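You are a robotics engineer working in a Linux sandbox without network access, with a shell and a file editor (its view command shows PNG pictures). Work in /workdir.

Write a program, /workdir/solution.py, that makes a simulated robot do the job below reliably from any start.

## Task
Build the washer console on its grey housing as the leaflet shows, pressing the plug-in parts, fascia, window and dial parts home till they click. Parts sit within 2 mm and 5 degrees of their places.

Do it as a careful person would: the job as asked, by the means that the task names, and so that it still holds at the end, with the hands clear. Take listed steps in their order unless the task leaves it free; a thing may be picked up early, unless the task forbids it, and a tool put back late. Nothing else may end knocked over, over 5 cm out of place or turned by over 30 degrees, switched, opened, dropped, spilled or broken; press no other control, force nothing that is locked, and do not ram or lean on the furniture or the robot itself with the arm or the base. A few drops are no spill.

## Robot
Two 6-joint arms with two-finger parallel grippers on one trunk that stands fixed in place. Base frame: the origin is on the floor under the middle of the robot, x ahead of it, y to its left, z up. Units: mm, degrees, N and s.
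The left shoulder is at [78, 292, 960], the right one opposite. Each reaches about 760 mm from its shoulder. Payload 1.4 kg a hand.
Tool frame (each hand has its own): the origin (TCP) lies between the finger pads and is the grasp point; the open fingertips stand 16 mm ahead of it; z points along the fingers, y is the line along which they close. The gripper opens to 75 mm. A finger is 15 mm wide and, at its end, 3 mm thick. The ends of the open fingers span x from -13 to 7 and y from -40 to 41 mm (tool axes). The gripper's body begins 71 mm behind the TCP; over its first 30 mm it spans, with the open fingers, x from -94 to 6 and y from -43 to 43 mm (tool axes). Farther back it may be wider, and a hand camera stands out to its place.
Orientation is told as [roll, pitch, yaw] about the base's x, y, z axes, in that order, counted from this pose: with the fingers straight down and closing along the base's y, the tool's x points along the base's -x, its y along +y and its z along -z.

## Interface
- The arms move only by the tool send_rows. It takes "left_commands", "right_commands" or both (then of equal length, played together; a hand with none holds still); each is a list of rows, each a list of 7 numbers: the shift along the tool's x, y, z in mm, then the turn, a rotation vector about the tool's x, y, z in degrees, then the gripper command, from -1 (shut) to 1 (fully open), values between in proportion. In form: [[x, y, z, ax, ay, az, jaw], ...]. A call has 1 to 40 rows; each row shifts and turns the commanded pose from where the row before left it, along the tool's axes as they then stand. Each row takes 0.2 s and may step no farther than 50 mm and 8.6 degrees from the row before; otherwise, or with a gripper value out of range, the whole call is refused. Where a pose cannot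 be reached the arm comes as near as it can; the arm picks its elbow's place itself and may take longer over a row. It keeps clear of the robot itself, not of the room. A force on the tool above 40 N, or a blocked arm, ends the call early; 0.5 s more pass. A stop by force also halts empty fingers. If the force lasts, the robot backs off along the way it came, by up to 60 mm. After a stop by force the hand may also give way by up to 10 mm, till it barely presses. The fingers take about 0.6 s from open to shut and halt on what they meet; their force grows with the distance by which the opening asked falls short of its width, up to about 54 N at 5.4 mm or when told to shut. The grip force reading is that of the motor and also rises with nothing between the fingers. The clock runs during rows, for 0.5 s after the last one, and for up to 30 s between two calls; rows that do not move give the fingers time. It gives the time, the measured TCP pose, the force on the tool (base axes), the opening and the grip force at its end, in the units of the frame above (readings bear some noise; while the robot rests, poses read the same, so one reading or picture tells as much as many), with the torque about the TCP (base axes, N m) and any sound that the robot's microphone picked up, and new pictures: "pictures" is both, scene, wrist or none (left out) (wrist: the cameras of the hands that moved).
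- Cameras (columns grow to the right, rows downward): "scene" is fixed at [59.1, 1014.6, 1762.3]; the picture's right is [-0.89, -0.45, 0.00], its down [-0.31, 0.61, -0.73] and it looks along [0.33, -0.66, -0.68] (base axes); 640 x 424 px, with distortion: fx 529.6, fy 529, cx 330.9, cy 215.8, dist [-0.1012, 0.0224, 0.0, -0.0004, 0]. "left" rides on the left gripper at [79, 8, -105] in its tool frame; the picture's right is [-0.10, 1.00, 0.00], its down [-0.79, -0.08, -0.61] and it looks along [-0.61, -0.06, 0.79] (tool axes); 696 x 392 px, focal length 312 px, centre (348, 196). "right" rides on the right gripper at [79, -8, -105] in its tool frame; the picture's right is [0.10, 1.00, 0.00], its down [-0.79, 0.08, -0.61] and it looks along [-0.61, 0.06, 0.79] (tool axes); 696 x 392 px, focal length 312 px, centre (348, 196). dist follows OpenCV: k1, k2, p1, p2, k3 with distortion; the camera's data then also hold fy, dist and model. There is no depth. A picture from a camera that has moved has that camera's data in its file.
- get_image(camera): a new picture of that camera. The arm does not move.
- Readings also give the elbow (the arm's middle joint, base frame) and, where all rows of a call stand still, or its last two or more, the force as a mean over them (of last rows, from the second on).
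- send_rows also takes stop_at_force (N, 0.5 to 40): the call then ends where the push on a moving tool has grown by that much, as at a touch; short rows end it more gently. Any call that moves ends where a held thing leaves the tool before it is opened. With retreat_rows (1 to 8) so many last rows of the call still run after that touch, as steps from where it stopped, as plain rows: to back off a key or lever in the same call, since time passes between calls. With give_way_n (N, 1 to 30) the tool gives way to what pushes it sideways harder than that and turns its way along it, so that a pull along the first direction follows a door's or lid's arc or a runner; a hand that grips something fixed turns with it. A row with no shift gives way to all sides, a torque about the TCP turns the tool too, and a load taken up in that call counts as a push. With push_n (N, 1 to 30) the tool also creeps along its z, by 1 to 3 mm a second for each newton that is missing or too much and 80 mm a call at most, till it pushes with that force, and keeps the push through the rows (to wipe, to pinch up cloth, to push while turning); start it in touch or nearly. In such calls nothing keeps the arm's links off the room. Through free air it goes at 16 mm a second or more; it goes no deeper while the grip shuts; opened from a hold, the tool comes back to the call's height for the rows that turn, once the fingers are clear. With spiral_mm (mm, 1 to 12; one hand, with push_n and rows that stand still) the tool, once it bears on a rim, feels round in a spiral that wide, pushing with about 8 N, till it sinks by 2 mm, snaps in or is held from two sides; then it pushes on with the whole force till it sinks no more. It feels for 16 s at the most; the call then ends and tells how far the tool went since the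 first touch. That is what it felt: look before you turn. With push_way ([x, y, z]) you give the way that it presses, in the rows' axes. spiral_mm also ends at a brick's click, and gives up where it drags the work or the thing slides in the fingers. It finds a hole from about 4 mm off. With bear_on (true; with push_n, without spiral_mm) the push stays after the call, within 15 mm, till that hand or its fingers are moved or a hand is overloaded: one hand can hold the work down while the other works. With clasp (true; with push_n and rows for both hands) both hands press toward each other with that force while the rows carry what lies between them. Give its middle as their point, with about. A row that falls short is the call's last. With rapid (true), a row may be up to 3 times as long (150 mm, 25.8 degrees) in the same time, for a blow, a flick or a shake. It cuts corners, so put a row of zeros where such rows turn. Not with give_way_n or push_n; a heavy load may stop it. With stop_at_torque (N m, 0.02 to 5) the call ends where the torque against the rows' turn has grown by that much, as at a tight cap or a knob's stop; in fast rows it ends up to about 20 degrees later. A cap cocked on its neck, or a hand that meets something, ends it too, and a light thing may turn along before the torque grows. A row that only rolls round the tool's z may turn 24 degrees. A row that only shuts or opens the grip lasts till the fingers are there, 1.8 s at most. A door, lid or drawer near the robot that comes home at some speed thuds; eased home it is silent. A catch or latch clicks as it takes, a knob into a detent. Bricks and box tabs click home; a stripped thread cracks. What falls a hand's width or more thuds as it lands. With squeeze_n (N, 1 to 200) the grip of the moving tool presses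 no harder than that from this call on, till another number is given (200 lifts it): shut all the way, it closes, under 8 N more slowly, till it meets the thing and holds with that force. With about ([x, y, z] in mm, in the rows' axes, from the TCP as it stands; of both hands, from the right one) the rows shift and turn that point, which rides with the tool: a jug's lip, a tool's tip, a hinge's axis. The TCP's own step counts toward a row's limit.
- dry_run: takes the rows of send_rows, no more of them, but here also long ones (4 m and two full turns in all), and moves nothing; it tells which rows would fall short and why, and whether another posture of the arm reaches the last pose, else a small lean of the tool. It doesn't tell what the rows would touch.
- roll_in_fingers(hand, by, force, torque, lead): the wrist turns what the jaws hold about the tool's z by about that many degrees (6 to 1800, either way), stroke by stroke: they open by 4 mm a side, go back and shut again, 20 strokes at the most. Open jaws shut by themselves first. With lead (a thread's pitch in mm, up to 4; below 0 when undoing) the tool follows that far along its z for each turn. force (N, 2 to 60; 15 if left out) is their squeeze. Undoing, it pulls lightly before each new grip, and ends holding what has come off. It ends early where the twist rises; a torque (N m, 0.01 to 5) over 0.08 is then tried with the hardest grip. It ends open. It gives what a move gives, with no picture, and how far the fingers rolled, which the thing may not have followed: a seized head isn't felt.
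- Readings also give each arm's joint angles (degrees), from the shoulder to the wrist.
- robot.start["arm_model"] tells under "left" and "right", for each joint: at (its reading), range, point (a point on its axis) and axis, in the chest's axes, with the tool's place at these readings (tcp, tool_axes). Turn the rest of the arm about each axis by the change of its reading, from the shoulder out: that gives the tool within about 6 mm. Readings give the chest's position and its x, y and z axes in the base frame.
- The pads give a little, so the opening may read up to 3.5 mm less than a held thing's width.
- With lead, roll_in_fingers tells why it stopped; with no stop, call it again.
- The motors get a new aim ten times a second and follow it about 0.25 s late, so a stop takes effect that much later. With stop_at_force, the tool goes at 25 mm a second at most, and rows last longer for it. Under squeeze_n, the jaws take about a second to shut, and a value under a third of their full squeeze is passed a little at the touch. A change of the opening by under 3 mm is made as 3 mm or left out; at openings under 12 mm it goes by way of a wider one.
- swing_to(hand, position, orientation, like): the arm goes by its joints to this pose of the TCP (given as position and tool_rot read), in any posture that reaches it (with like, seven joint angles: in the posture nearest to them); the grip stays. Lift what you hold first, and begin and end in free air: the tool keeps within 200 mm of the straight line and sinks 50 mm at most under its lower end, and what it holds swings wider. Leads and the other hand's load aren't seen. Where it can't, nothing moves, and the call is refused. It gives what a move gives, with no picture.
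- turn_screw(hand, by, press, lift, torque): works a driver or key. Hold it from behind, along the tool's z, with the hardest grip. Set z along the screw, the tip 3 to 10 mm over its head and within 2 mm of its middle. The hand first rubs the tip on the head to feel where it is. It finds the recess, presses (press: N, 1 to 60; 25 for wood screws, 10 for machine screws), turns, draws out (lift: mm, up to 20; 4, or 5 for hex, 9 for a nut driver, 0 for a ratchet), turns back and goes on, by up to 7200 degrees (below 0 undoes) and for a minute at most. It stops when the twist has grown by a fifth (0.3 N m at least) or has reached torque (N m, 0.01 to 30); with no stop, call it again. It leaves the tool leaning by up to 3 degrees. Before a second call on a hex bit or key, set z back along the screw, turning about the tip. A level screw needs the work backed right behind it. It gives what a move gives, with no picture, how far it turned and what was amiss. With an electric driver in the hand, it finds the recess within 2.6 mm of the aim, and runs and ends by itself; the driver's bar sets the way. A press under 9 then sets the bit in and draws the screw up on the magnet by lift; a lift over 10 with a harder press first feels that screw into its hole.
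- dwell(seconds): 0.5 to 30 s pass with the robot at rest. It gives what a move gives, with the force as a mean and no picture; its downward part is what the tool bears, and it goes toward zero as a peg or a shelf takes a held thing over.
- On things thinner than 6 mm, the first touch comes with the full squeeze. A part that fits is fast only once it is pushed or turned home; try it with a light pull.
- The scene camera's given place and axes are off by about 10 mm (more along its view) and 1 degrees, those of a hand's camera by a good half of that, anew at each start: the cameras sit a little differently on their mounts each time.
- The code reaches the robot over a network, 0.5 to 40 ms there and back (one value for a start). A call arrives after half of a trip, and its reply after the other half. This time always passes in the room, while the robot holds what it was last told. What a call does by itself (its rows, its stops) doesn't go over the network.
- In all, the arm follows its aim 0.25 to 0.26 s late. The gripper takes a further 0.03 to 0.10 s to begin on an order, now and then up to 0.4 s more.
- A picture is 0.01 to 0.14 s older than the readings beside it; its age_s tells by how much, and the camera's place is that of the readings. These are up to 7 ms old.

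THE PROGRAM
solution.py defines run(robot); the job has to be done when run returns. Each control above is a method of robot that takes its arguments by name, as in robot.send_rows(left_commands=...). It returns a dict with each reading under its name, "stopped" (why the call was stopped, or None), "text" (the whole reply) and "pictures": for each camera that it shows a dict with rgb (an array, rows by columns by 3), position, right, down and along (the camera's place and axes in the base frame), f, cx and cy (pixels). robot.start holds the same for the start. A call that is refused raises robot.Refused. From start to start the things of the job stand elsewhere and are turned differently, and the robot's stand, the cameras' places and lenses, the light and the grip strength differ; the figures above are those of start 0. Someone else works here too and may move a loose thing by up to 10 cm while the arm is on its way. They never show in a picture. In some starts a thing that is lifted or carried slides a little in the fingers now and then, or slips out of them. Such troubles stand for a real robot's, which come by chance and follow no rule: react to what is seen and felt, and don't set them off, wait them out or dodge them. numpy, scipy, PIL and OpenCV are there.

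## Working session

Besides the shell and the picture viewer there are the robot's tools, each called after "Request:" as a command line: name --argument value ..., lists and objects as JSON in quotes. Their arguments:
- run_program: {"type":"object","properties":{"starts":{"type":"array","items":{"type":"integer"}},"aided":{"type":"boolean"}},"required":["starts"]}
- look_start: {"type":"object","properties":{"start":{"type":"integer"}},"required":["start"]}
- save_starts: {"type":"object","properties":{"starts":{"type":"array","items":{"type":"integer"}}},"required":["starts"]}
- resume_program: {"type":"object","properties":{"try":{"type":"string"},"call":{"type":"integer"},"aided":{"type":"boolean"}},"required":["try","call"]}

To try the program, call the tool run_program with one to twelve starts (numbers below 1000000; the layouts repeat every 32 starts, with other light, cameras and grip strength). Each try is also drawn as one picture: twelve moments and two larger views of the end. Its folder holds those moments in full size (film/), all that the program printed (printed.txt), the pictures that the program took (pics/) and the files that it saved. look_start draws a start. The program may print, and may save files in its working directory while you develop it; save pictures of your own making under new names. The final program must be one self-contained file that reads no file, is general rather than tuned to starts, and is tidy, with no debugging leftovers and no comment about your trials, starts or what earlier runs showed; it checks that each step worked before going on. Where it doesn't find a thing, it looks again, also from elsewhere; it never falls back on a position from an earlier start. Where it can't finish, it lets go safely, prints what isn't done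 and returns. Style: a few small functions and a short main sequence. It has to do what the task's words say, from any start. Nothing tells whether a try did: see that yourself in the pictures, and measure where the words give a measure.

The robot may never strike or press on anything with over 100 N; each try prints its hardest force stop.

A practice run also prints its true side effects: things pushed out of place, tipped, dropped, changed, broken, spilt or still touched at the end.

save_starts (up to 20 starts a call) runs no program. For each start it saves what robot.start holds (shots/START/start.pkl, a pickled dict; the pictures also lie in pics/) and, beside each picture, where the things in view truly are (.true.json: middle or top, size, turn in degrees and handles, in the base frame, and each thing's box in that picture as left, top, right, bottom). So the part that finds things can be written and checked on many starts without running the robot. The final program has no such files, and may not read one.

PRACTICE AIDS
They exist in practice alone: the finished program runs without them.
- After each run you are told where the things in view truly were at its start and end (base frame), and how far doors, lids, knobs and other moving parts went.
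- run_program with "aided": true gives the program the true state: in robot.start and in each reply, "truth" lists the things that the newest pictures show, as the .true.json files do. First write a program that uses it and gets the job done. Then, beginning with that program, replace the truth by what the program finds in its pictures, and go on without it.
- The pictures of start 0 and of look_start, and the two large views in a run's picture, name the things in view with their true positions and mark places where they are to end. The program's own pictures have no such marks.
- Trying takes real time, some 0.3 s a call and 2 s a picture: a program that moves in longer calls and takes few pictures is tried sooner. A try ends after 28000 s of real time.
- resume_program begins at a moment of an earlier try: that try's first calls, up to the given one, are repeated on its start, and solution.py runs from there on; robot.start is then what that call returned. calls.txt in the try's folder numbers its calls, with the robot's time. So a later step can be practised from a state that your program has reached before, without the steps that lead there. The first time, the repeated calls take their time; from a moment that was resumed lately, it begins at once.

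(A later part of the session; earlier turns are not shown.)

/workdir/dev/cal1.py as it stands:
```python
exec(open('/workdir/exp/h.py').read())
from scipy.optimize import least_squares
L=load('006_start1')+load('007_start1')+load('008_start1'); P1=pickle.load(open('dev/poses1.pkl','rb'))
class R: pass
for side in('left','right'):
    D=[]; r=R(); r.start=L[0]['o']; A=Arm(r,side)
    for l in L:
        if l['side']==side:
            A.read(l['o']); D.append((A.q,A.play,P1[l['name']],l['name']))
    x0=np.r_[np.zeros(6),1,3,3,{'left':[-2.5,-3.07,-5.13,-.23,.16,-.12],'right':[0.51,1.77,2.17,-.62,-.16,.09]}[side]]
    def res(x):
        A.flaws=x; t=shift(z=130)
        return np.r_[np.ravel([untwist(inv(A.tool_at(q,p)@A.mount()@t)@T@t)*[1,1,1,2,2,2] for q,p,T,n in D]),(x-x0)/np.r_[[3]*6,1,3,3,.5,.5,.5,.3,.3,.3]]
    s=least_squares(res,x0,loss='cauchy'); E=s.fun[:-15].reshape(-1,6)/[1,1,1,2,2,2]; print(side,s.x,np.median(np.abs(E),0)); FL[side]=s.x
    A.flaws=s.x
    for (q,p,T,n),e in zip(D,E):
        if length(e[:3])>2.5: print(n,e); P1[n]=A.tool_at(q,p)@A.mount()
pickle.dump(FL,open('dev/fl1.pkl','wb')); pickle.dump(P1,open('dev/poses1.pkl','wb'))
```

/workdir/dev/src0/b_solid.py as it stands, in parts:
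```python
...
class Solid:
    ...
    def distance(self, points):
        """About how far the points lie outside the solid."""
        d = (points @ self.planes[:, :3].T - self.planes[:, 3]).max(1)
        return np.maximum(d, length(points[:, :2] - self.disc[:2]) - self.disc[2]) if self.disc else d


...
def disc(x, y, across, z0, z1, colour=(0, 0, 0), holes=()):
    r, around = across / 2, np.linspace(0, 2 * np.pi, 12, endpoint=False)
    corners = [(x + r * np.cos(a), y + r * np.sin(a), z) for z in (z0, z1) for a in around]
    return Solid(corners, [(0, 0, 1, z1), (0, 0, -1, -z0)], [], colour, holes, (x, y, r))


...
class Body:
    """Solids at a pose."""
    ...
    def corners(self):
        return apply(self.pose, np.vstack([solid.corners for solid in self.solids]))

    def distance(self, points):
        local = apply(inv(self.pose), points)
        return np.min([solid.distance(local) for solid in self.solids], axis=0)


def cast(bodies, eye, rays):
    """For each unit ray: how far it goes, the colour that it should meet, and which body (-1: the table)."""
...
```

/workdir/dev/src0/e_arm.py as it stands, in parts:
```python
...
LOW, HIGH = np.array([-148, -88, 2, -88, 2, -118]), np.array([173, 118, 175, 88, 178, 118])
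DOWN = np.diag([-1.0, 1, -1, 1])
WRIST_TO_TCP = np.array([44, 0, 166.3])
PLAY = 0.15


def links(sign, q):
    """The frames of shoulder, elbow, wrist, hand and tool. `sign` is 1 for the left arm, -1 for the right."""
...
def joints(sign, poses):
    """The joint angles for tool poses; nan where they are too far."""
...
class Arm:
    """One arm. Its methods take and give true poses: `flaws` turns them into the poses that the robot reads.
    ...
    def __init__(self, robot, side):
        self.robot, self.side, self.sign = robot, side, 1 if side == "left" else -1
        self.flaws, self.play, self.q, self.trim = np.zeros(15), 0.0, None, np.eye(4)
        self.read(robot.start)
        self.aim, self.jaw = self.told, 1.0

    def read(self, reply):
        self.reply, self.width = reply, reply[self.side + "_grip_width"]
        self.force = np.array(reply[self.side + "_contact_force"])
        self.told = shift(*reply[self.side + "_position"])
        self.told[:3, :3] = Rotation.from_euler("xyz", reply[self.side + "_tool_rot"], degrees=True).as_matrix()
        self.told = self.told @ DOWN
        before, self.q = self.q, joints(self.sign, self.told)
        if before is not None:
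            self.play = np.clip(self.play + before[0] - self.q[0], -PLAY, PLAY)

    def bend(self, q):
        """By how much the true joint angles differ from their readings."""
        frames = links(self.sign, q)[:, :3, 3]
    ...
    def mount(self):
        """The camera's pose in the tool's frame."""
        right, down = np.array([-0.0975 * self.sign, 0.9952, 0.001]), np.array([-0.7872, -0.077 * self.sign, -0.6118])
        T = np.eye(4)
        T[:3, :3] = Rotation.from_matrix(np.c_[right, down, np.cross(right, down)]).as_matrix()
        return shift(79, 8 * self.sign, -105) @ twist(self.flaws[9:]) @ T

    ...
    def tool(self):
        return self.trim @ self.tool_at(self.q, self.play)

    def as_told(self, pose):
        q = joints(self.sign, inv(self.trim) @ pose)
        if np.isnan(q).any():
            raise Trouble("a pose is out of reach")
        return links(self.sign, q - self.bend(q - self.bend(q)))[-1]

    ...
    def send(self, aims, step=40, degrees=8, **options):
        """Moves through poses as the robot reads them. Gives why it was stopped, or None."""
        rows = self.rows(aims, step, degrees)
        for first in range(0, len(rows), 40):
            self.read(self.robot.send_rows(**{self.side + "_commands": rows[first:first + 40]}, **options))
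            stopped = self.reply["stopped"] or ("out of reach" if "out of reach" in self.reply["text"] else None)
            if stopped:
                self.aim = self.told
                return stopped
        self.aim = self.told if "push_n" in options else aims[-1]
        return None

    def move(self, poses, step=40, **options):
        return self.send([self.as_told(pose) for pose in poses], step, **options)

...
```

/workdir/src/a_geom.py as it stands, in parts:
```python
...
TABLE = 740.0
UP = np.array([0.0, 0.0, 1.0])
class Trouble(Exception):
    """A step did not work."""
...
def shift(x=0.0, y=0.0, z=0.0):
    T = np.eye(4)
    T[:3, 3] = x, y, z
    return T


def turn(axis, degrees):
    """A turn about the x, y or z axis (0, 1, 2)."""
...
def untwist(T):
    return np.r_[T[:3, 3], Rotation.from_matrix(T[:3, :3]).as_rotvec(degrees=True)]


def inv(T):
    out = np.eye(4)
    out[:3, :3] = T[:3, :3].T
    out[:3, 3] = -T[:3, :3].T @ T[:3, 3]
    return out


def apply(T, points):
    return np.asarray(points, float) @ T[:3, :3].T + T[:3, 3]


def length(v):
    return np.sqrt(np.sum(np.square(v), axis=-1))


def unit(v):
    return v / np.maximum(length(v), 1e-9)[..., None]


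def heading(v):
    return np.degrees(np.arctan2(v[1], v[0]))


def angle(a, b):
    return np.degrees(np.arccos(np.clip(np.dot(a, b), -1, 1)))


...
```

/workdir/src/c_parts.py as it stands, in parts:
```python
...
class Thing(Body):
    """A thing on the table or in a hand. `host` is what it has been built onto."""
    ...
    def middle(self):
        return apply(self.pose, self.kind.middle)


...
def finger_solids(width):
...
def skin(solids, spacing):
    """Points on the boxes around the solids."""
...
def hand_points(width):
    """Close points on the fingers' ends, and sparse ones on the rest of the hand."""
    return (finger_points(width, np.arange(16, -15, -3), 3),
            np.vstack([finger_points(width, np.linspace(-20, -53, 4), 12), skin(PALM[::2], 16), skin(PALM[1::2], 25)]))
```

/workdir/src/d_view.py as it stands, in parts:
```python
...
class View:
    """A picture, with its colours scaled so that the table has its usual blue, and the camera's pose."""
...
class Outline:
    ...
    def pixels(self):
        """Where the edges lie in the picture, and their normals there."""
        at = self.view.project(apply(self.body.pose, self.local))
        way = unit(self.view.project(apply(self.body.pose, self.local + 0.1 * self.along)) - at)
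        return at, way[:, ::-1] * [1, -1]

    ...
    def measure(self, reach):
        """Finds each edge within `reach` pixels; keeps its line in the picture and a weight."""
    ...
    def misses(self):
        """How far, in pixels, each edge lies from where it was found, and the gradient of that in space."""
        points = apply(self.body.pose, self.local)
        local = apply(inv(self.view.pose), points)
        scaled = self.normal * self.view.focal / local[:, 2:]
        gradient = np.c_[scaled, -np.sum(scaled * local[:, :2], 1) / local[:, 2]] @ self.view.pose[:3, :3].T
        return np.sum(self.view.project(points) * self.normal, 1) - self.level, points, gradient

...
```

```bash
cd /workdir; python3 - <<'EOF'
s=open('src/e_arm.py').read()
s=s.replace("PLAY = 0.15\n","""PLAY = 0.15
STIFFNESS = np.array([80, 80, 80, 10, 10, 10])  # N m per radian
SHAKE = np.array([0.5, 1, -1, 0.8, 0.6, 0.6])
""")
s=s.replace("self.flaws, self.play, self.q, self.trim = np.zeros(15), 0.0, None, np.eye(4)","self.flaws, self.play, self.q = np.r_[np.zeros(6), 1, 2, 1, np.zeros(6)], 0.0, None\n        self.held, self.in_hand, self.clicks = None, None, 0")
s=s.replace("return self.trim @ self.tool_at","return self.tool_at").replace("inv(self.trim) @ pose","pose")
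s=s.replace("""            self.play = np.clip(self.play + before[0] - self.q[0], -PLAY, PLAY)
""","""            self.play = np.clip(self.play + before[0] - self.q[0], -PLAY, PLAY)
        if self.held:
            self.held.pose = self.tool() @ self.in_hand
""")
s=s.replace("""            stopped = self.reply""","""            self.clicks += "click" in self.reply["text"]
            stopped = self.reply""")
s=s.replace("self.aim = self.told if \"push_n\" in options else aims[-1]","self.aim = aims[-1]")
s+='''
    def settle(self, pose, within=0.7, tries=3):
        """Comes to rest at a pose. A small fading shake frees the joints from their friction."""
        q = joints(self.sign, self.as_told(pose))
        shake = [links(self.sign, q + SHAKE * (1 - i / 8) * (-1) ** i)[-1] for i in range(9)]
        for _ in range(tries):
            self.send([self.as_told(pose)] + shake, step=15)
            self.aim, self.play = self.told, 0.0
            self.read(self.reply)
            if length((self.tool() - pose)[:3, 3] * [1, 1, 0.6]) < within:
                break

    def pressing(self, pose, point, force):
        """What to ask for, so that the soft arm presses straight down with `force` at `point` when at `pose`."""
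        q, local = joints(self.sign, self.as_told(pose)), apply(inv(pose), point)
        heights = [apply(links(self.sign, q + d)[-1], local)[2] for d in np.eye(7, 6) * 0.1]
        lever = (np.array(heights[:6]) - heights[6]) / np.radians(0.1) / 1000
        return links(self.sign, q - np.degrees(force * lever / STIFFNESS))[-1]

    def look(self):
        view = View(self.robot.get_image(camera=self.side)["pictures"][self.side], self.tool() @ self.mount())
        view.riders = [Body(finger_solids(self.width) + PALM[:1], inv(self.mount()))]
        return view

    def hand(self):
        return Body(finger_solids(self.width) + PALM, self.tool())

    def balls(self, pose):
        """Centres and radii of balls that cover the arm and its load, with the tool at `pose`."""
        shoulder, elbow, wrist, hand, _ = links(self.sign, joints(self.sign, pose))[:, :3, 3]
        centres = np.vstack([np.linspace(shoulder, elbow, 4), np.linspace(elbow, wrist, 6), [hand],
                             apply(pose, [(-44, 0, -85), (-20, 0, -30), (0, 0, 5), (83, 0, -120), (30, 0, -135)])])
        radii = [55] * 4 + [50] * 6 + [50, 75, 35 + self.width / 3, 14 + self.width / 2, 30, 35]
        load = apply(pose @ self.in_hand, skin(self.held.solids[:1], 60)) if self.held else np.zeros((0, 3))
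        return np.vstack([centres, load]), np.r_[radii, np.full(len(load), 25)]

    def gap(self, pose, other):
        """How far the arm, with its tool at `pose`, stays from the other one."""
        (mine, r), (theirs, s) = self.balls(pose), other.balls(other.tool())
        return np.min(length(mine[:, None] - theirs) - r[:, None] - s)
'''
open('src/e_arm.py','w').write(s)
s=open('src/a_geom.py').read()
s=s.replace('''def inv(T):''','''def raised(T, by):
    return shift(z=by) @ T


def inv(T):''')
open('src/a_geom.py','w').write(s)
EOF
cat > src/f_plan.py <<'EOF'


# ---------------------------------------------------------------- room to move, and plans

ROBOT = Body([box(0, 0, 320, 860, 700, 812), box(0, 0, 130, 400, 700, 1300),
              disc(60, 300, 110, 700, 1000), disc(60, -300, 110, 700, 1000)], np.eye(4))
CORNER, CELLS = np.array([-200, -1000]), np.array([1300, 2000])


def widened(cells, by):
    return cv2.dilate(cells, cv2.getStructuringElement(cv2.MORPH_ELLIPSE, (2 * by + 1, 2 * by + 1)))


def cell_of(points):
    return tuple(np.moveaxis(np.clip((points[..., :2] - CORNER + 0.5).astype(int), 0, CELLS - 1), -1, 0))


def heights(body):
    """The cells under a body, and its height over each."""
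    if not np.array_equal(getattr(body, "measured_at", None), body.pose):
        x, y = cell_of(body.corners())
        cells = slice(max(x.min() - 1, 0), x.max() + 2), slice(max(y.min() - 1, 0), y.max() + 2)
        grid = np.stack(np.meshgrid(*[np.arange(n)[s] for n, s in zip(CELLS, cells)], indexing="ij"), -1) + CORNER
        eye = np.r_[grid.mean((0, 1)), 9e4]
        rays = unit(np.c_[grid.reshape(-1, 2), np.full(grid.size // 2, TABLE)] - eye)
        body.measured_at = body.pose.copy()
        body.heights = cells, (eye[2] + cast([body], eye, rays)[0] * rays[:, 2]).reshape(grid.shape[:2])
    return body.heights


class Relief:
    """How high the things stand over each square millimetre of the table."""

    def __init__(self, bodies):
        self.top = np.full(CELLS, TABLE, np.float32)
        for cells, height in map(heights, [ROBOT, *bodies]):
            self.top[cells] = np.maximum(self.top[cells], height)
        self.widened = functools.cache(lambda by: widened(self.top, by))

    def room(self, poses, points, by):
        """For each pose, how far its points stay above all that stands within `by` of them."""
        out = [np.zeros(0)]
        for some in np.split(poses, range(500, len(poses), 500)):
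            at = points.astype(np.float32) @ some[:, :3, :3].transpose(0, 2, 1).astype(np.float32) + some[:, None, :3, 3]
            out.append((at[..., 2] - self.widened(by)[cell_of(at)]).min(1))
        return np.concatenate(out)


def leeway(arm, poses):
    """How many degrees the joints keep from their ends and the elbow from being straight."""
    q = joints(arm.sign, poses) - arm.flaws[:6]
    return np.nan_to_num(np.minimum(q - np.maximum(LOW, [-999, -999, 20, -999, -999, -999]), HIGH - q).min(-1), nan=-99)


def lean(poses):
    return np.degrees(np.arccos(np.clip(-poses[..., 2, 2], -1, 1)))


def awkwardness(arm, relief, poses, openings):
    """A cost for working at each tool pose: inf where the arm can't reach it or the hand would touch something."""
    cost = np.full(len(poses), np.inf)
    fair = np.flatnonzero((lean(poses) < 63) & (np.abs(poses[:, 2, 1]) < 0.45))
    spare = np.minimum(leeway(arm, poses[fair]), leeway(arm, raised(poses[fair], 50)))
    for opening in np.unique(openings):
        chosen = (spare > 3) & (openings[fair] == opening)
        some, (close, sparse) = fair[chosen], hand_points(opening)
        tips, rest = relief.room(poses[some], close, 1), relief.room(poses[some], sparse, 9)
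        cramped = 0.3 * (relief.room(poses[some], close, 3) < 0.5) + 0.3 * np.exp(-tips / 1.5) + np.exp(-rest.clip(0) / 6)
        cost[some] = np.where((tips > 0.4) & (rest > 3.5), cramped + 0.5 * np.exp(-spare[chosen] / 8), np.inf)
    return cost


@functools.cache
def grasps(kind):
    """The ways to hold a kind of part: the tool's poses in the part's frame, the widths, and a cost for each."""
    found, part = [], Body(kind.solids, np.eye(4))
    for (x, y, z, width, way, depth), spin in itertools.product(kind.grips, (90, -90)[:1 + (kind.turns == 1)]):
        points = np.vstack(hand_points(width + 2))
        for tilt in range(-180, 180, 5):
            pose = shift(x, y, z) @ turn(2, way + spin) @ turn(1, -tilt) @ DOWN @ shift(-1, 0, depth - 16)
            if part.distance(apply(pose, points)).min() > 0.5:
                found.append((pose, width, 0.3 / depth + 0.002 * width))
    return [np.array(column) for column in zip(*found)]


Move = collections.namedtuple("Move", "arm grasp width pick put final")


def ways_to_hold(arms, relief, kind, pose, slack):
    """For each arm and grasp: its cost with the part at `pose`, and the part's pose in its best turn about z."""
    holds, widths, _ = grasps(kind)
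    upright = abs(pose[2, 2]) > 0.98
    count = kind.turns if upright else min(kind.turns, 2)
    turned = np.array([pose @ turn(2, 360 * i / count) for i in range(count)])
    tools, openings = (turned[:, None] @ holds).reshape(-1, 4, 4), np.tile(np.minimum(widths + slack, 75), count)
    cost = np.hstack([(awkwardness(arm, relief, tools, openings) + (lean(tools) / 90) ** 2).reshape(count, -1) for arm in arms])
    return cost.min(0), turned[cost.argmin(0)]


def free_spots(world, relief, radius):
    """Bare places on the table, spread over the reach of both arms."""
    room = ndimage.distance_transform_edt(((relief.top <= TABLE) & world.bare)[::4, ::4]) * 4
    spots = []
    for x, y in itertools.product((260, 380, 500), (-450, -300, -150, 0, 150, 300, 450)):
        near = np.array([(x + dx, y + dy) for dx in range(-60, 61, 12) for dy in range(-72, 73, 12)])
        free = room[tuple(i // 4 for i in cell_of(near))]
        if free.max() > radius + 14:
            spots.append(near[np.argmax(np.minimum(free, radius + 45) - 0.1 * length(near - (x, y)))])
    return spots


def next_move(world, part, goal):
    """The first move on the best way to `goal`: straight there, or to a bare spot where the part is taken anew."""
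    kind, arms = part.kind, world.arms
    relief = Relief([thing for thing in world.things if thing is not part])
    holds, widths, grasp_cost = grasps(kind)
    first, picks = ways_to_hold(arms, relief, kind, part.pose, 9)
    to_go, puts = ways_to_hold(arms, relief, kind, raised(goal, kind.loose), 4)
    to_go, final = 2 * to_go + np.tile(grasp_cost, 2), np.ones(len(first), bool)
    if (first + to_go).min() > 1.5:
        stops = [shift(*spot, TABLE) @ turn(2, yaw) @ rest for spot in free_spots(world, relief, kind.radius)
                 for rest in kind.rests
                 for yaw in range(0, 360 // kind.turns if abs(rest[2, 2]) > 0.98 else 360, 30)]
        cost, poses = (np.array(a) for a in zip(*[ways_to_hold(arms, relief, kind, stop, 9) for stop in stops]))
        detour = np.array([length(stop[:3, 3] - part.middle()) + length((stop - goal)[:3, 3]) for stop in stops]) / 3000
        for _ in range(4):
            through = cost + ((cost + to_go).min(1) + 1 + detour)[:, None] + np.tile(grasp_cost, 2)
            better = np.flatnonzero(through.min(0) < to_go)
            to_go[better], final[better] = through.min(0)[better], False
            puts[better] = poses[through.argmin(0)[better], better]
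    best = np.argmin(first + to_go)
    if not np.isfinite(first[best] + to_go[best]):
        raise Trouble(f"no way to take the {part.name} to its place")
    side, number = divmod(best, len(holds))
    return Move(arms[side], holds[number], widths[number], picks[best], puts[best], final[best])


def hand_pose(position, yaw=0, leaning=0):
    return shift(*position) @ turn(2, yaw) @ turn(1, -leaning) @ DOWN


def ready_pose(arm, way, out=330, z=900):
    """The hand over the table, `out` from the arm's foot along the heading `way`."""
    return shift(60, 300 * arm.sign) @ turn(2, way) @ hand_pose((out, 0, z))


def route(arm, relief, stations):
    """Poses through the stations, by the joints' shortest way, lifted over what stands there."""
    path = []
    for a, b in itertools.pairwise(joints(arm.sign, np.array(stations))):
        path += [links(arm.sign, q)[-1] for q in np.linspace(a, b, int(np.abs(b - a).max() / 2.5) + 2)]
    path, points = np.array(path), np.vstack([hand_points(round(arm.width))[0][::5], hand_points(round(arm.width))[1]])
    if arm.held:
        points = np.vstack([points, apply(arm.in_hand, skin(arm.held.solids, 15))])
    lift = ndimage.maximum_filter1d((20 - relief.room(path, points, 18)).clip(0), 5)
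    path[:, 2, 3] += lift
    kept = [*path[:-1:3], path[-1]]
    return [*kept, stations[-1]] if lift.max() < 170 and leeway(arm, path).min() > -4 else None


def travel(world, arm, pose):
    """Takes the hand to a pose, over the things and clear of the other arm."""
    other, here = world.other(arm), arm.tool()
    relief = Relief([thing for thing in world.things if thing is not arm.held])
    ways = [-arm.sign * joints(arm.sign, end)[0] for end in (here, pose)]
    for by_way_of in ([], [ready_pose(arm, np.mean(ways), 380)], [ready_pose(arm, way, 380) for way in ways]):
        path = route(arm, relief, [here, *by_way_of, pose])
        if path and min(arm.gap(step, other) for step in path) < min(15, arm.gap(here, other) - 1):
            if length((other.tool() - park_pose(other))[:3, 3]) < 30 or np.array_equal(pose, park_pose(arm)):
                continue
            travel(world, other, park_pose(other))
        if path and arm.can_follow(path):
            stopped = arm.move(path)
            if stopped:
                raise Trouble(stopped)
            return
    raise Trouble(f"no clear way for the {arm.side} arm")


def park_pose(arm):
    return ready_pose(arm, 50 * arm.sign, 280, 920)
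EOF
python3 - <<'EOF'
s=open('/workdir/src/e_arm.py').read()
s=s.replace('''    def move(self, poses''','''    def can_follow(self, poses):
        aims = [self.aim] + [self.as_told(pose) for pose in poses[(len(poses) - 1) % (len(poses) // 40 + 1)::len(poses) // 40 + 1]]
        rows = [[*map(float, untwist(inv(a) @ b)), self.jaw] for a, b in itertools.pairwise(aims)]
        return "short" not in self.robot.dry_run(**{self.side + "_commands": rows})["text"]

    def move(self, poses''')
open('/workdir/src/e_arm.py','w').write(s)
s=open('/workdir/dev/cal1.py').read().replace(".5,.5,.5,.3,.3,.3",".05,.05,.05,.1,.1,.1").replace("; pickle.dump(P1,open('dev/poses1.pkl','wb'))",""); open('/workdir/dev/cal1.py','w').write(s)
EOF
python3 dev/cal1.py | grep -v '^0'
cat > dev/lib.py <<'EOF'
import glob,pickle,sys,os,time
for f in sorted(glob.glob('/workdir/src/[a-z]_*.py')): exec(compile(open(f).read(),f,'exec'))
sys.path.insert(0,'/workdir'); from mont import mont
np.set_printoptions(precision=2,suppress=True,linewidth=170)
def things1():
    N=['board','housing','fascia','key frame','red key','blue key','grey key','grey key','grey key','green key','light ring','buzzer','relay','relay','capacitor','display','rotor','knob','bezel','cap','window','plug tray','dial tray']
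    T=[Thing(n,p) for n,p in zip(N,pickle.load(open('/workdir/dev/ob1.pkl','rb'))+pickle.load(open('/workdir/dev/ob2.pkl','rb')))]
    T[15].pose=shift(502,404,740)@turn(2,-46)@KINDS['display'].rests[0]
    T[16].pose=raised(T[16].pose,740-T[16].corners()[:,2].min())
    return T+[Thing('leaflet',shift(650,30,740)@turn(2,-90)),Thing('bin',shift(740,470,740)@turn(2,-90))]
def draw(view,outs,s=2,g=0.7):
    im=cv2.resize((255*(view.rgb.clip(0,255)/255)**g).astype(np.uint8)[:,:,::-1].copy(),None,fx=s,fy=s,interpolation=cv2.INTER_CUBIC)
    for o in outs:
        if not len(o.local): continue
        o.measure(2); m=o.misses()[0]; at=o.pixels()[0]
        for (x,y),w,e in zip((at+.5)*s-.5,o.weight,m):
            cv2.circle(im,(int(round(x*8)),int(round(y*8))),8,(0,255,0) if w>.2 and abs(e)<.8 else (0,0,255),-1,cv2.LINE_AA,3)
    return im
class Fake:
    def __init__(s,n): s.start=pickle.load(open(f'/workdir/shots/{n}/start.pkl','rb'))
EOF
cat > /tmp/k.py <<'EOF'
exec(open('/workdir/dev/lib.py').read())
class W: pass
w=W(); w.things=things1(); w.arms=[Arm(Fake(1),s) for s in('left','right')]; w.bare=np.zeros(CELLS,bool); w.bare[170+200:640+200,1000-560:1000+560]=True
for name,host,place,pr in STEPS:
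    part=next(t for t in w.things if t.name==name and not t.host); h=next(t for t in w.things if t.name==host); goal=h.pose@shift(*place)
    for k in range(5):
        t0=time.time()
        try: m=next_move(w,part,goal)
        except Trouble as e: print(e); break
        a,b=m.pick@m.grasp,m.put@m.grasp; sl=lambda T:round(np.degrees(np.arcsin(-T[2,0])))
        print(name,m.arm.side,m.width,'pick lean',sl(a),'yaw',round(heading(-a[:,0])),'put',m.put[:3,3].round(),'lean',sl(b),'yaw',round(heading(-b[:,0])),'tilt',round(angle(m.put[:3,2],UP)),m.final,round(time.time()-t0,1))
        part.pose=m.put
        if m.final: break
    part.pose=goal; part.host=h
EOF
python3 /tmp/k.py
```

```text
left [ 0.59  0.18 -0.95  0.99  2.32  2.13  0.39  1.28  6.   -2.49 -3.07 -5.14 -0.22  0.02 -0.14] [0.49 0.42 0.41 0.08 0.08 0.07]
right [ 0.24 -1.93  1.14 -1.95  0.16 -0.75  2.03  2.49 -0.02  0.51  1.77  2.16 -0.59 -0.21  0.04] [0.42 0.37 0.44 0.2  0.1  0.07]
board right 21.5 pick lean 10 yaw 0 put [410.  -0. 747.] lean 10 yaw 0 tilt 0 True 0.9
key frame left 22 pick lean 0 yaw 75 put [399.  63. 749.] lean 0 yaw -90 tilt 0 True 0.1
no way to take the relay to its place
relay left 19.0 pick lean -35 yaw -112 put [422.  84. 748.] lean 55 yaw 0 tilt 0 True 4.4
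capacitor left 18.0 pick lean 0 yaw -34 put [325.  44. 745.] lean 0 yaw -120 tilt 90 False 4.1
capacitor left 18.0 pick lean -35 yaw -120 put [320.  36. 740.] lean 55 yaw -90 tilt 0 False 4.2
capacitor left 18.0 pick lean 5 yaw -90 put [422.  52. 748.] lean 5 yaw 0 tilt 0 True 0.1
buzzer left 14 pick lean 25 yaw -30 put [422.  25. 749.] lean 25 yaw 0 tilt 0 True 0.2
display left 50 pick lean 42 yaw 44 put [503. 444. 746.] lean -35 yaw 120 tilt 55 False 7.6
display left 50 pick lean -10 yaw 120 put [410. -46. 755.] lean 45 yaw 0 tilt 0 True 8.4
rotor right 14 pick lean -23 yaw -40 put [ 320. -115.  743.] lean 47 yaw 90 tilt 38 False 4.9
rotor right 14 pick lean -18 yaw 90 put [ 410. -110.  749.] lean 20 yaw 30 tilt 0 True 0.2
light ring right 41 pick lean 0 yaw 90 put [ 410. -110.  749.] lean 0 yaw 90 tilt 0 True 0.2
red key left 14 pick lean -5 yaw 30 put [399. 116. 754.] lean -5 yaw -120 tilt 0 True 0.3
blue key right 14 pick lean -10 yaw 15 put [399.  95. 754.] lean -10 yaw -60 tilt 0 True 0.3
grey key left 14 pick lean 30 yaw -30 put [399.  74. 754.] lean 30 yaw -75 tilt 0 True 0.2
grey key left 14 pick lean 0 yaw -45 put [399.  53. 754.] lean 0 yaw -120 tilt 0 True 0.3
grey key left 14 pick lean 0 yaw 15 put [399.  32. 754.] lean 0 yaw -120 tilt 0 True 0.2
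green key left 14 pick lean 0 yaw -135 put [399.  11. 754.] lean 0 yaw -120 tilt 0 True 0.3
fascia right 60 pick lean 15 yaw 91 put [410.  -0. 743.] lean 15 yaw 90 tilt 0 True 0.1
window right 34 pick lean 0 yaw 78 put [410. -46. 774.] lean 0 yaw 90 tilt 0 True 0.2
bezel right 45 pick lean -15 yaw 140 put [ 410. -110.  772.] lean -15 yaw -60 tilt 0 True 0.2
knob right 34 pick lean 0 yaw 74 put [ 410. -110.  782.] lean 0 yaw 120 tilt 0 True 0.2
cap right 29 pick lean 30 yaw -1 put [ 500. -300.  740.] lean 30 yaw -30 tilt 0 False 0.9
cap right 29 pick lean 0 yaw 90 put [ 410. -110.  798.] lean 0 yaw 120 tilt 0 True 0.2
```

```bash
cd /workdir; ls; wc -l src/*; cat src/a_geom.py src/b_solid.py
```

```text
dev
exp
geo.py
k1.py
k2.py
lst.py
mont.py
pics
rot.py
runs
shots
solution.py
src
start0
tri.py
v
zoom.py
   84 src/a_geom.py
  130 src/b_solid.py
  200 src/c_parts.py
  201 src/d_view.py
  170 src/e_arm.py
  181 src/f_plan.py
  966 total
"""Builds the washer console as its leaflet shows.

Every part has a small solid model. The hand cameras fit these models to the edges in their pictures,
which gives where the hand, what it holds and the work truly are. Units: mm, N and degrees.
"""
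import collections
import functools
import itertools

import cv2
import numpy as np
from scipy import ndimage
from scipy.spatial import ConvexHull
from scipy.spatial.transform import Rotation

TABLE = 740.0
UP = np.array([0.0, 0.0, 1.0])


class Trouble(Exception):
    """A step did not work."""


# ---------------------------------------------------------------- poses (4 x 4 matrices)

def shift(x=0.0, y=0.0, z=0.0):
    T = np.eye(4)
    T[:3, 3] = x, y, z
    return T


def turn(axis, degrees):
    """A turn about the x, y or z axis (0, 1, 2)."""
    c, s = np.cos(np.radians(degrees)), np.sin(np.radians(degrees))
    i, j = (axis + 1) % 3, (axis + 2) % 3
    T = np.eye(4)
    T[i, i], T[i, j], T[j, i], T[j, j] = c, -s, s, c
    return T


def twist(v):
    """The pose given by a shift and a rotation vector."""
    T = shift(*v[:3])
    T[:3, :3] = cv2.Rodrigues(np.radians(np.asarray(v[3:], float)))[0]
    return T


def untwist(T):
    return np.r_[T[:3, 3], Rotation.from_matrix(T[:3, :3]).as_rotvec(degrees=True)]


def raised(T, by):
    return shift(z=by) @ T


def inv(T):
    out = np.eye(4)
    out[:3, :3] = T[:3, :3].T
    out[:3, 3] = -T[:3, :3].T @ T[:3, 3]
    return out


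def apply(T, points):
    return np.asarray(points, float) @ T[:3, :3].T + T[:3, 3]


def length(v):
    return np.sqrt(np.sum(np.square(v), axis=-1))


def unit(v):
    return v / np.maximum(length(v), 1e-9)[..., None]


def heading(v):
    return np.degrees(np.arctan2(v[1], v[0]))


def angle(a, b):
    return np.degrees(np.arccos(np.clip(np.dot(a, b), -1, 1)))


def wrap(degrees):
    return (degrees + 180) % 360 - 180


# ---------------------------------------------------------------- solid models

class Solid:
    """A convex solid, less its holes. `disc` (x, y, radius) makes it an upright cylinder."""

    def __init__(self, corners, planes, lines, colour, holes=(), disc=None):
        self.corners, self.planes = np.array(corners, float), np.array(planes, float)
        self.lines, self.colour, self.holes, self.disc = lines, np.array(colour, float), holes, disc
        self.middle = (self.corners.min(0) + self.corners.max(0)) / 2
        self.radius = length(self.corners - self.middle).max()
        self.rims = self._rims()

    def _rims(self):
        """Points on the sharp edges, with the edges' directions."""
        out = [np.zeros((0, 6))] + [line_points(a, b) for a, b in self.lines]
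        if self.disc:
            x, y, r = self.disc
            a = np.linspace(0, 2 * np.pi, int(8 + 2 * round(r)), endpoint=False)
            c, s, o = np.cos(a), np.sin(a), 0 * a
            out += [np.c_[x + r * c, y + r * s, o + z, -s, c, o] for z in self.corners[[0, -1], 2]]
        return np.vstack(out)

    def edges(self, eye):
        """The edge points as seen from `eye`, with those of the holes."""
        out = [self.rims] + [hole.edges(eye) for hole in self.holes]
        if self.disc:
            x, y, r = self.disc
            far = np.hypot(eye[0] - x, eye[1] - y)
            for side in (-1, 1) if far > r else ():
                a = np.arctan2(eye[1] - y, eye[0] - x) + side * np.arccos(r / far)
                out.append(line_points(*[(x + r * np.cos(a), y + r * np.sin(a), z) for z in self.corners[[0, -1], 2]]))
        return np.vstack(out)

    def span(self, eye, rays):
        """Where the rays enter and leave the solid, and its normals there."""
        rate = rays @ self.planes[:, :3].T
        rate[np.abs(rate) < 1e-9] = 1e-9
        t = (self.planes[:, 3] - self.planes[:, :3] @ eye) / rate
        near, far = np.where(rate < 0, t, -1e9), np.where(rate > 0, t, 1e9)
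        t0, t1 = near.max(1), far.min(1)
        n0, n1 = self.planes[near.argmax(1), :3], self.planes[far.argmin(1), :3]
        if self.disc:
            off, flat = eye[:2] - self.disc[:2], rays[:, :2]
            a, b = np.sum(flat * flat, 1) + 1e-12, flat @ off
            square = b * b - a * (off @ off - self.disc[2] ** 2)
            root = np.sqrt(np.maximum(square, 0))
            for t, n, sign in ((t0, n0, -1), (t1, n1, 1)):
                side = (sign * root - b) / a
                on = sign * side < sign * t
                t[on] = side[on]
                n[on] = np.c_[(off + flat[on] * side[on, None]) / self.disc[2], np.zeros(on.sum())]
            t1[square <= 0] = -1e9
        return t0, t1, n0, n1

    def hit(self, eye, rays):
        """Distance to the surface along each ray (inf for a miss), its normal, and whether it is in a hole."""
        t, leave, normal, _ = self.span(eye, rays)
        inner = np.zeros(len(rays), bool)
        for hole in self.holes:
            h0, h1, _, wall = hole.span(eye, rays)
            through = (h0 <= t + 1e-3) & (h1 > t)
            t[through], normal[through] = h1[through], -wall[through]
            inner |= through
        return np.where((t < leave - 1e-3) & (t > 0), t, np.inf), normal, inner

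    def distance(self, points):
        """About how far the points lie outside the solid."""
        d = (points @ self.planes[:, :3].T - self.planes[:, 3]).max(1)
        return np.maximum(d, length(points[:, :2] - self.disc[:2]) - self.disc[2]) if self.disc else d


def line_points(a, b):
    a, b = np.array(a, float), np.array(b, float)
    size = round(length(b - a) / 4) * 4 + 1
    count = int(max(2, size / np.clip(size / 8, 2, 6)))
    part = (np.arange(count)[:, None] + 0.5) / count
    return np.c_[a + part * (b - a), np.tile(unit(b - a), (count, 1))]


def box(x, y, long, wide, z0, z1, colour=(0, 0, 0), holes=()):
    low, high = np.array([x - long / 2, y - wide / 2, z0]), np.array([x + long / 2, y + wide / 2, z1])
    corners = [np.where(pick, high, low) for pick in itertools.product((0, 1), repeat=3)]
    lines = [(corners[i], corners[i + bit]) for bit in (1, 2, 4) for i in range(8) if not i & bit]
    return Solid(corners, np.r_[np.c_[np.eye(3), high], np.c_[-np.eye(3), -low]], lines, colour, holes)


def disc(x, y, across, z0, z1, colour=(0, 0, 0), holes=()):
    r, around = across / 2, np.linspace(0, 2 * np.pi, 12, endpoint=False)
    corners = [(x + r * np.cos(a), y + r * np.sin(a), z) for z in (z0, z1) for a in around]
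    return Solid(corners, [(0, 0, 1, z1), (0, 0, -1, -z0)], [], colour, holes, (x, y, r))


def hull(corners, lines, colour):
    planes = np.unique(ConvexHull(corners).equations.round(4), axis=0) * [1, 1, 1, -1]
    return Solid(corners, planes, [(corners[i], corners[j]) for i, j in lines], colour)


class Body:
    """Solids at a pose."""

    def __init__(self, solids, pose):
        self.solids, self.pose = solids, pose

    def corners(self):
        return apply(self.pose, np.vstack([solid.corners for solid in self.solids]))

    def distance(self, points):
        local = apply(inv(self.pose), points)
        return np.min([solid.distance(local) for solid in self.solids], axis=0)


def cast(bodies, eye, rays):
    """For each unit ray: how far it goes, the colour that it should meet, and which body (-1: the table)."""
    depth = np.where(rays[:, 2] < -1e-3, (TABLE - 1 - eye[2]) / np.minimum(rays[:, 2], -1e-3), 1e5)
    colour, which = np.tile(BLUE_TOP, (len(rays), 1)), np.full(len(rays), -1)
    for number, body in enumerate(bodies):
        R = body.pose[:3, :3]
        local_eye, local = R.T @ (eye - body.pose[:3, 3]), rays @ R
        for solid in body.solids:
            to = solid.middle - local_eye
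            near = np.flatnonzero(to @ to - (local @ to) ** 2 < solid.radius ** 2)
            if len(near):
                t, normal, inner = solid.hit(local_eye, local[near])
                first = t < depth[near]
                light = (0.58 + 0.42 * normal[first] @ R[2]).clip(0.35) * np.where(inner[first], 0.7, 1)
                near = near[first]
                depth[near], colour[near], which[near] = t[first], solid.colour * light[:, None], number
    return depth, colour, which
```

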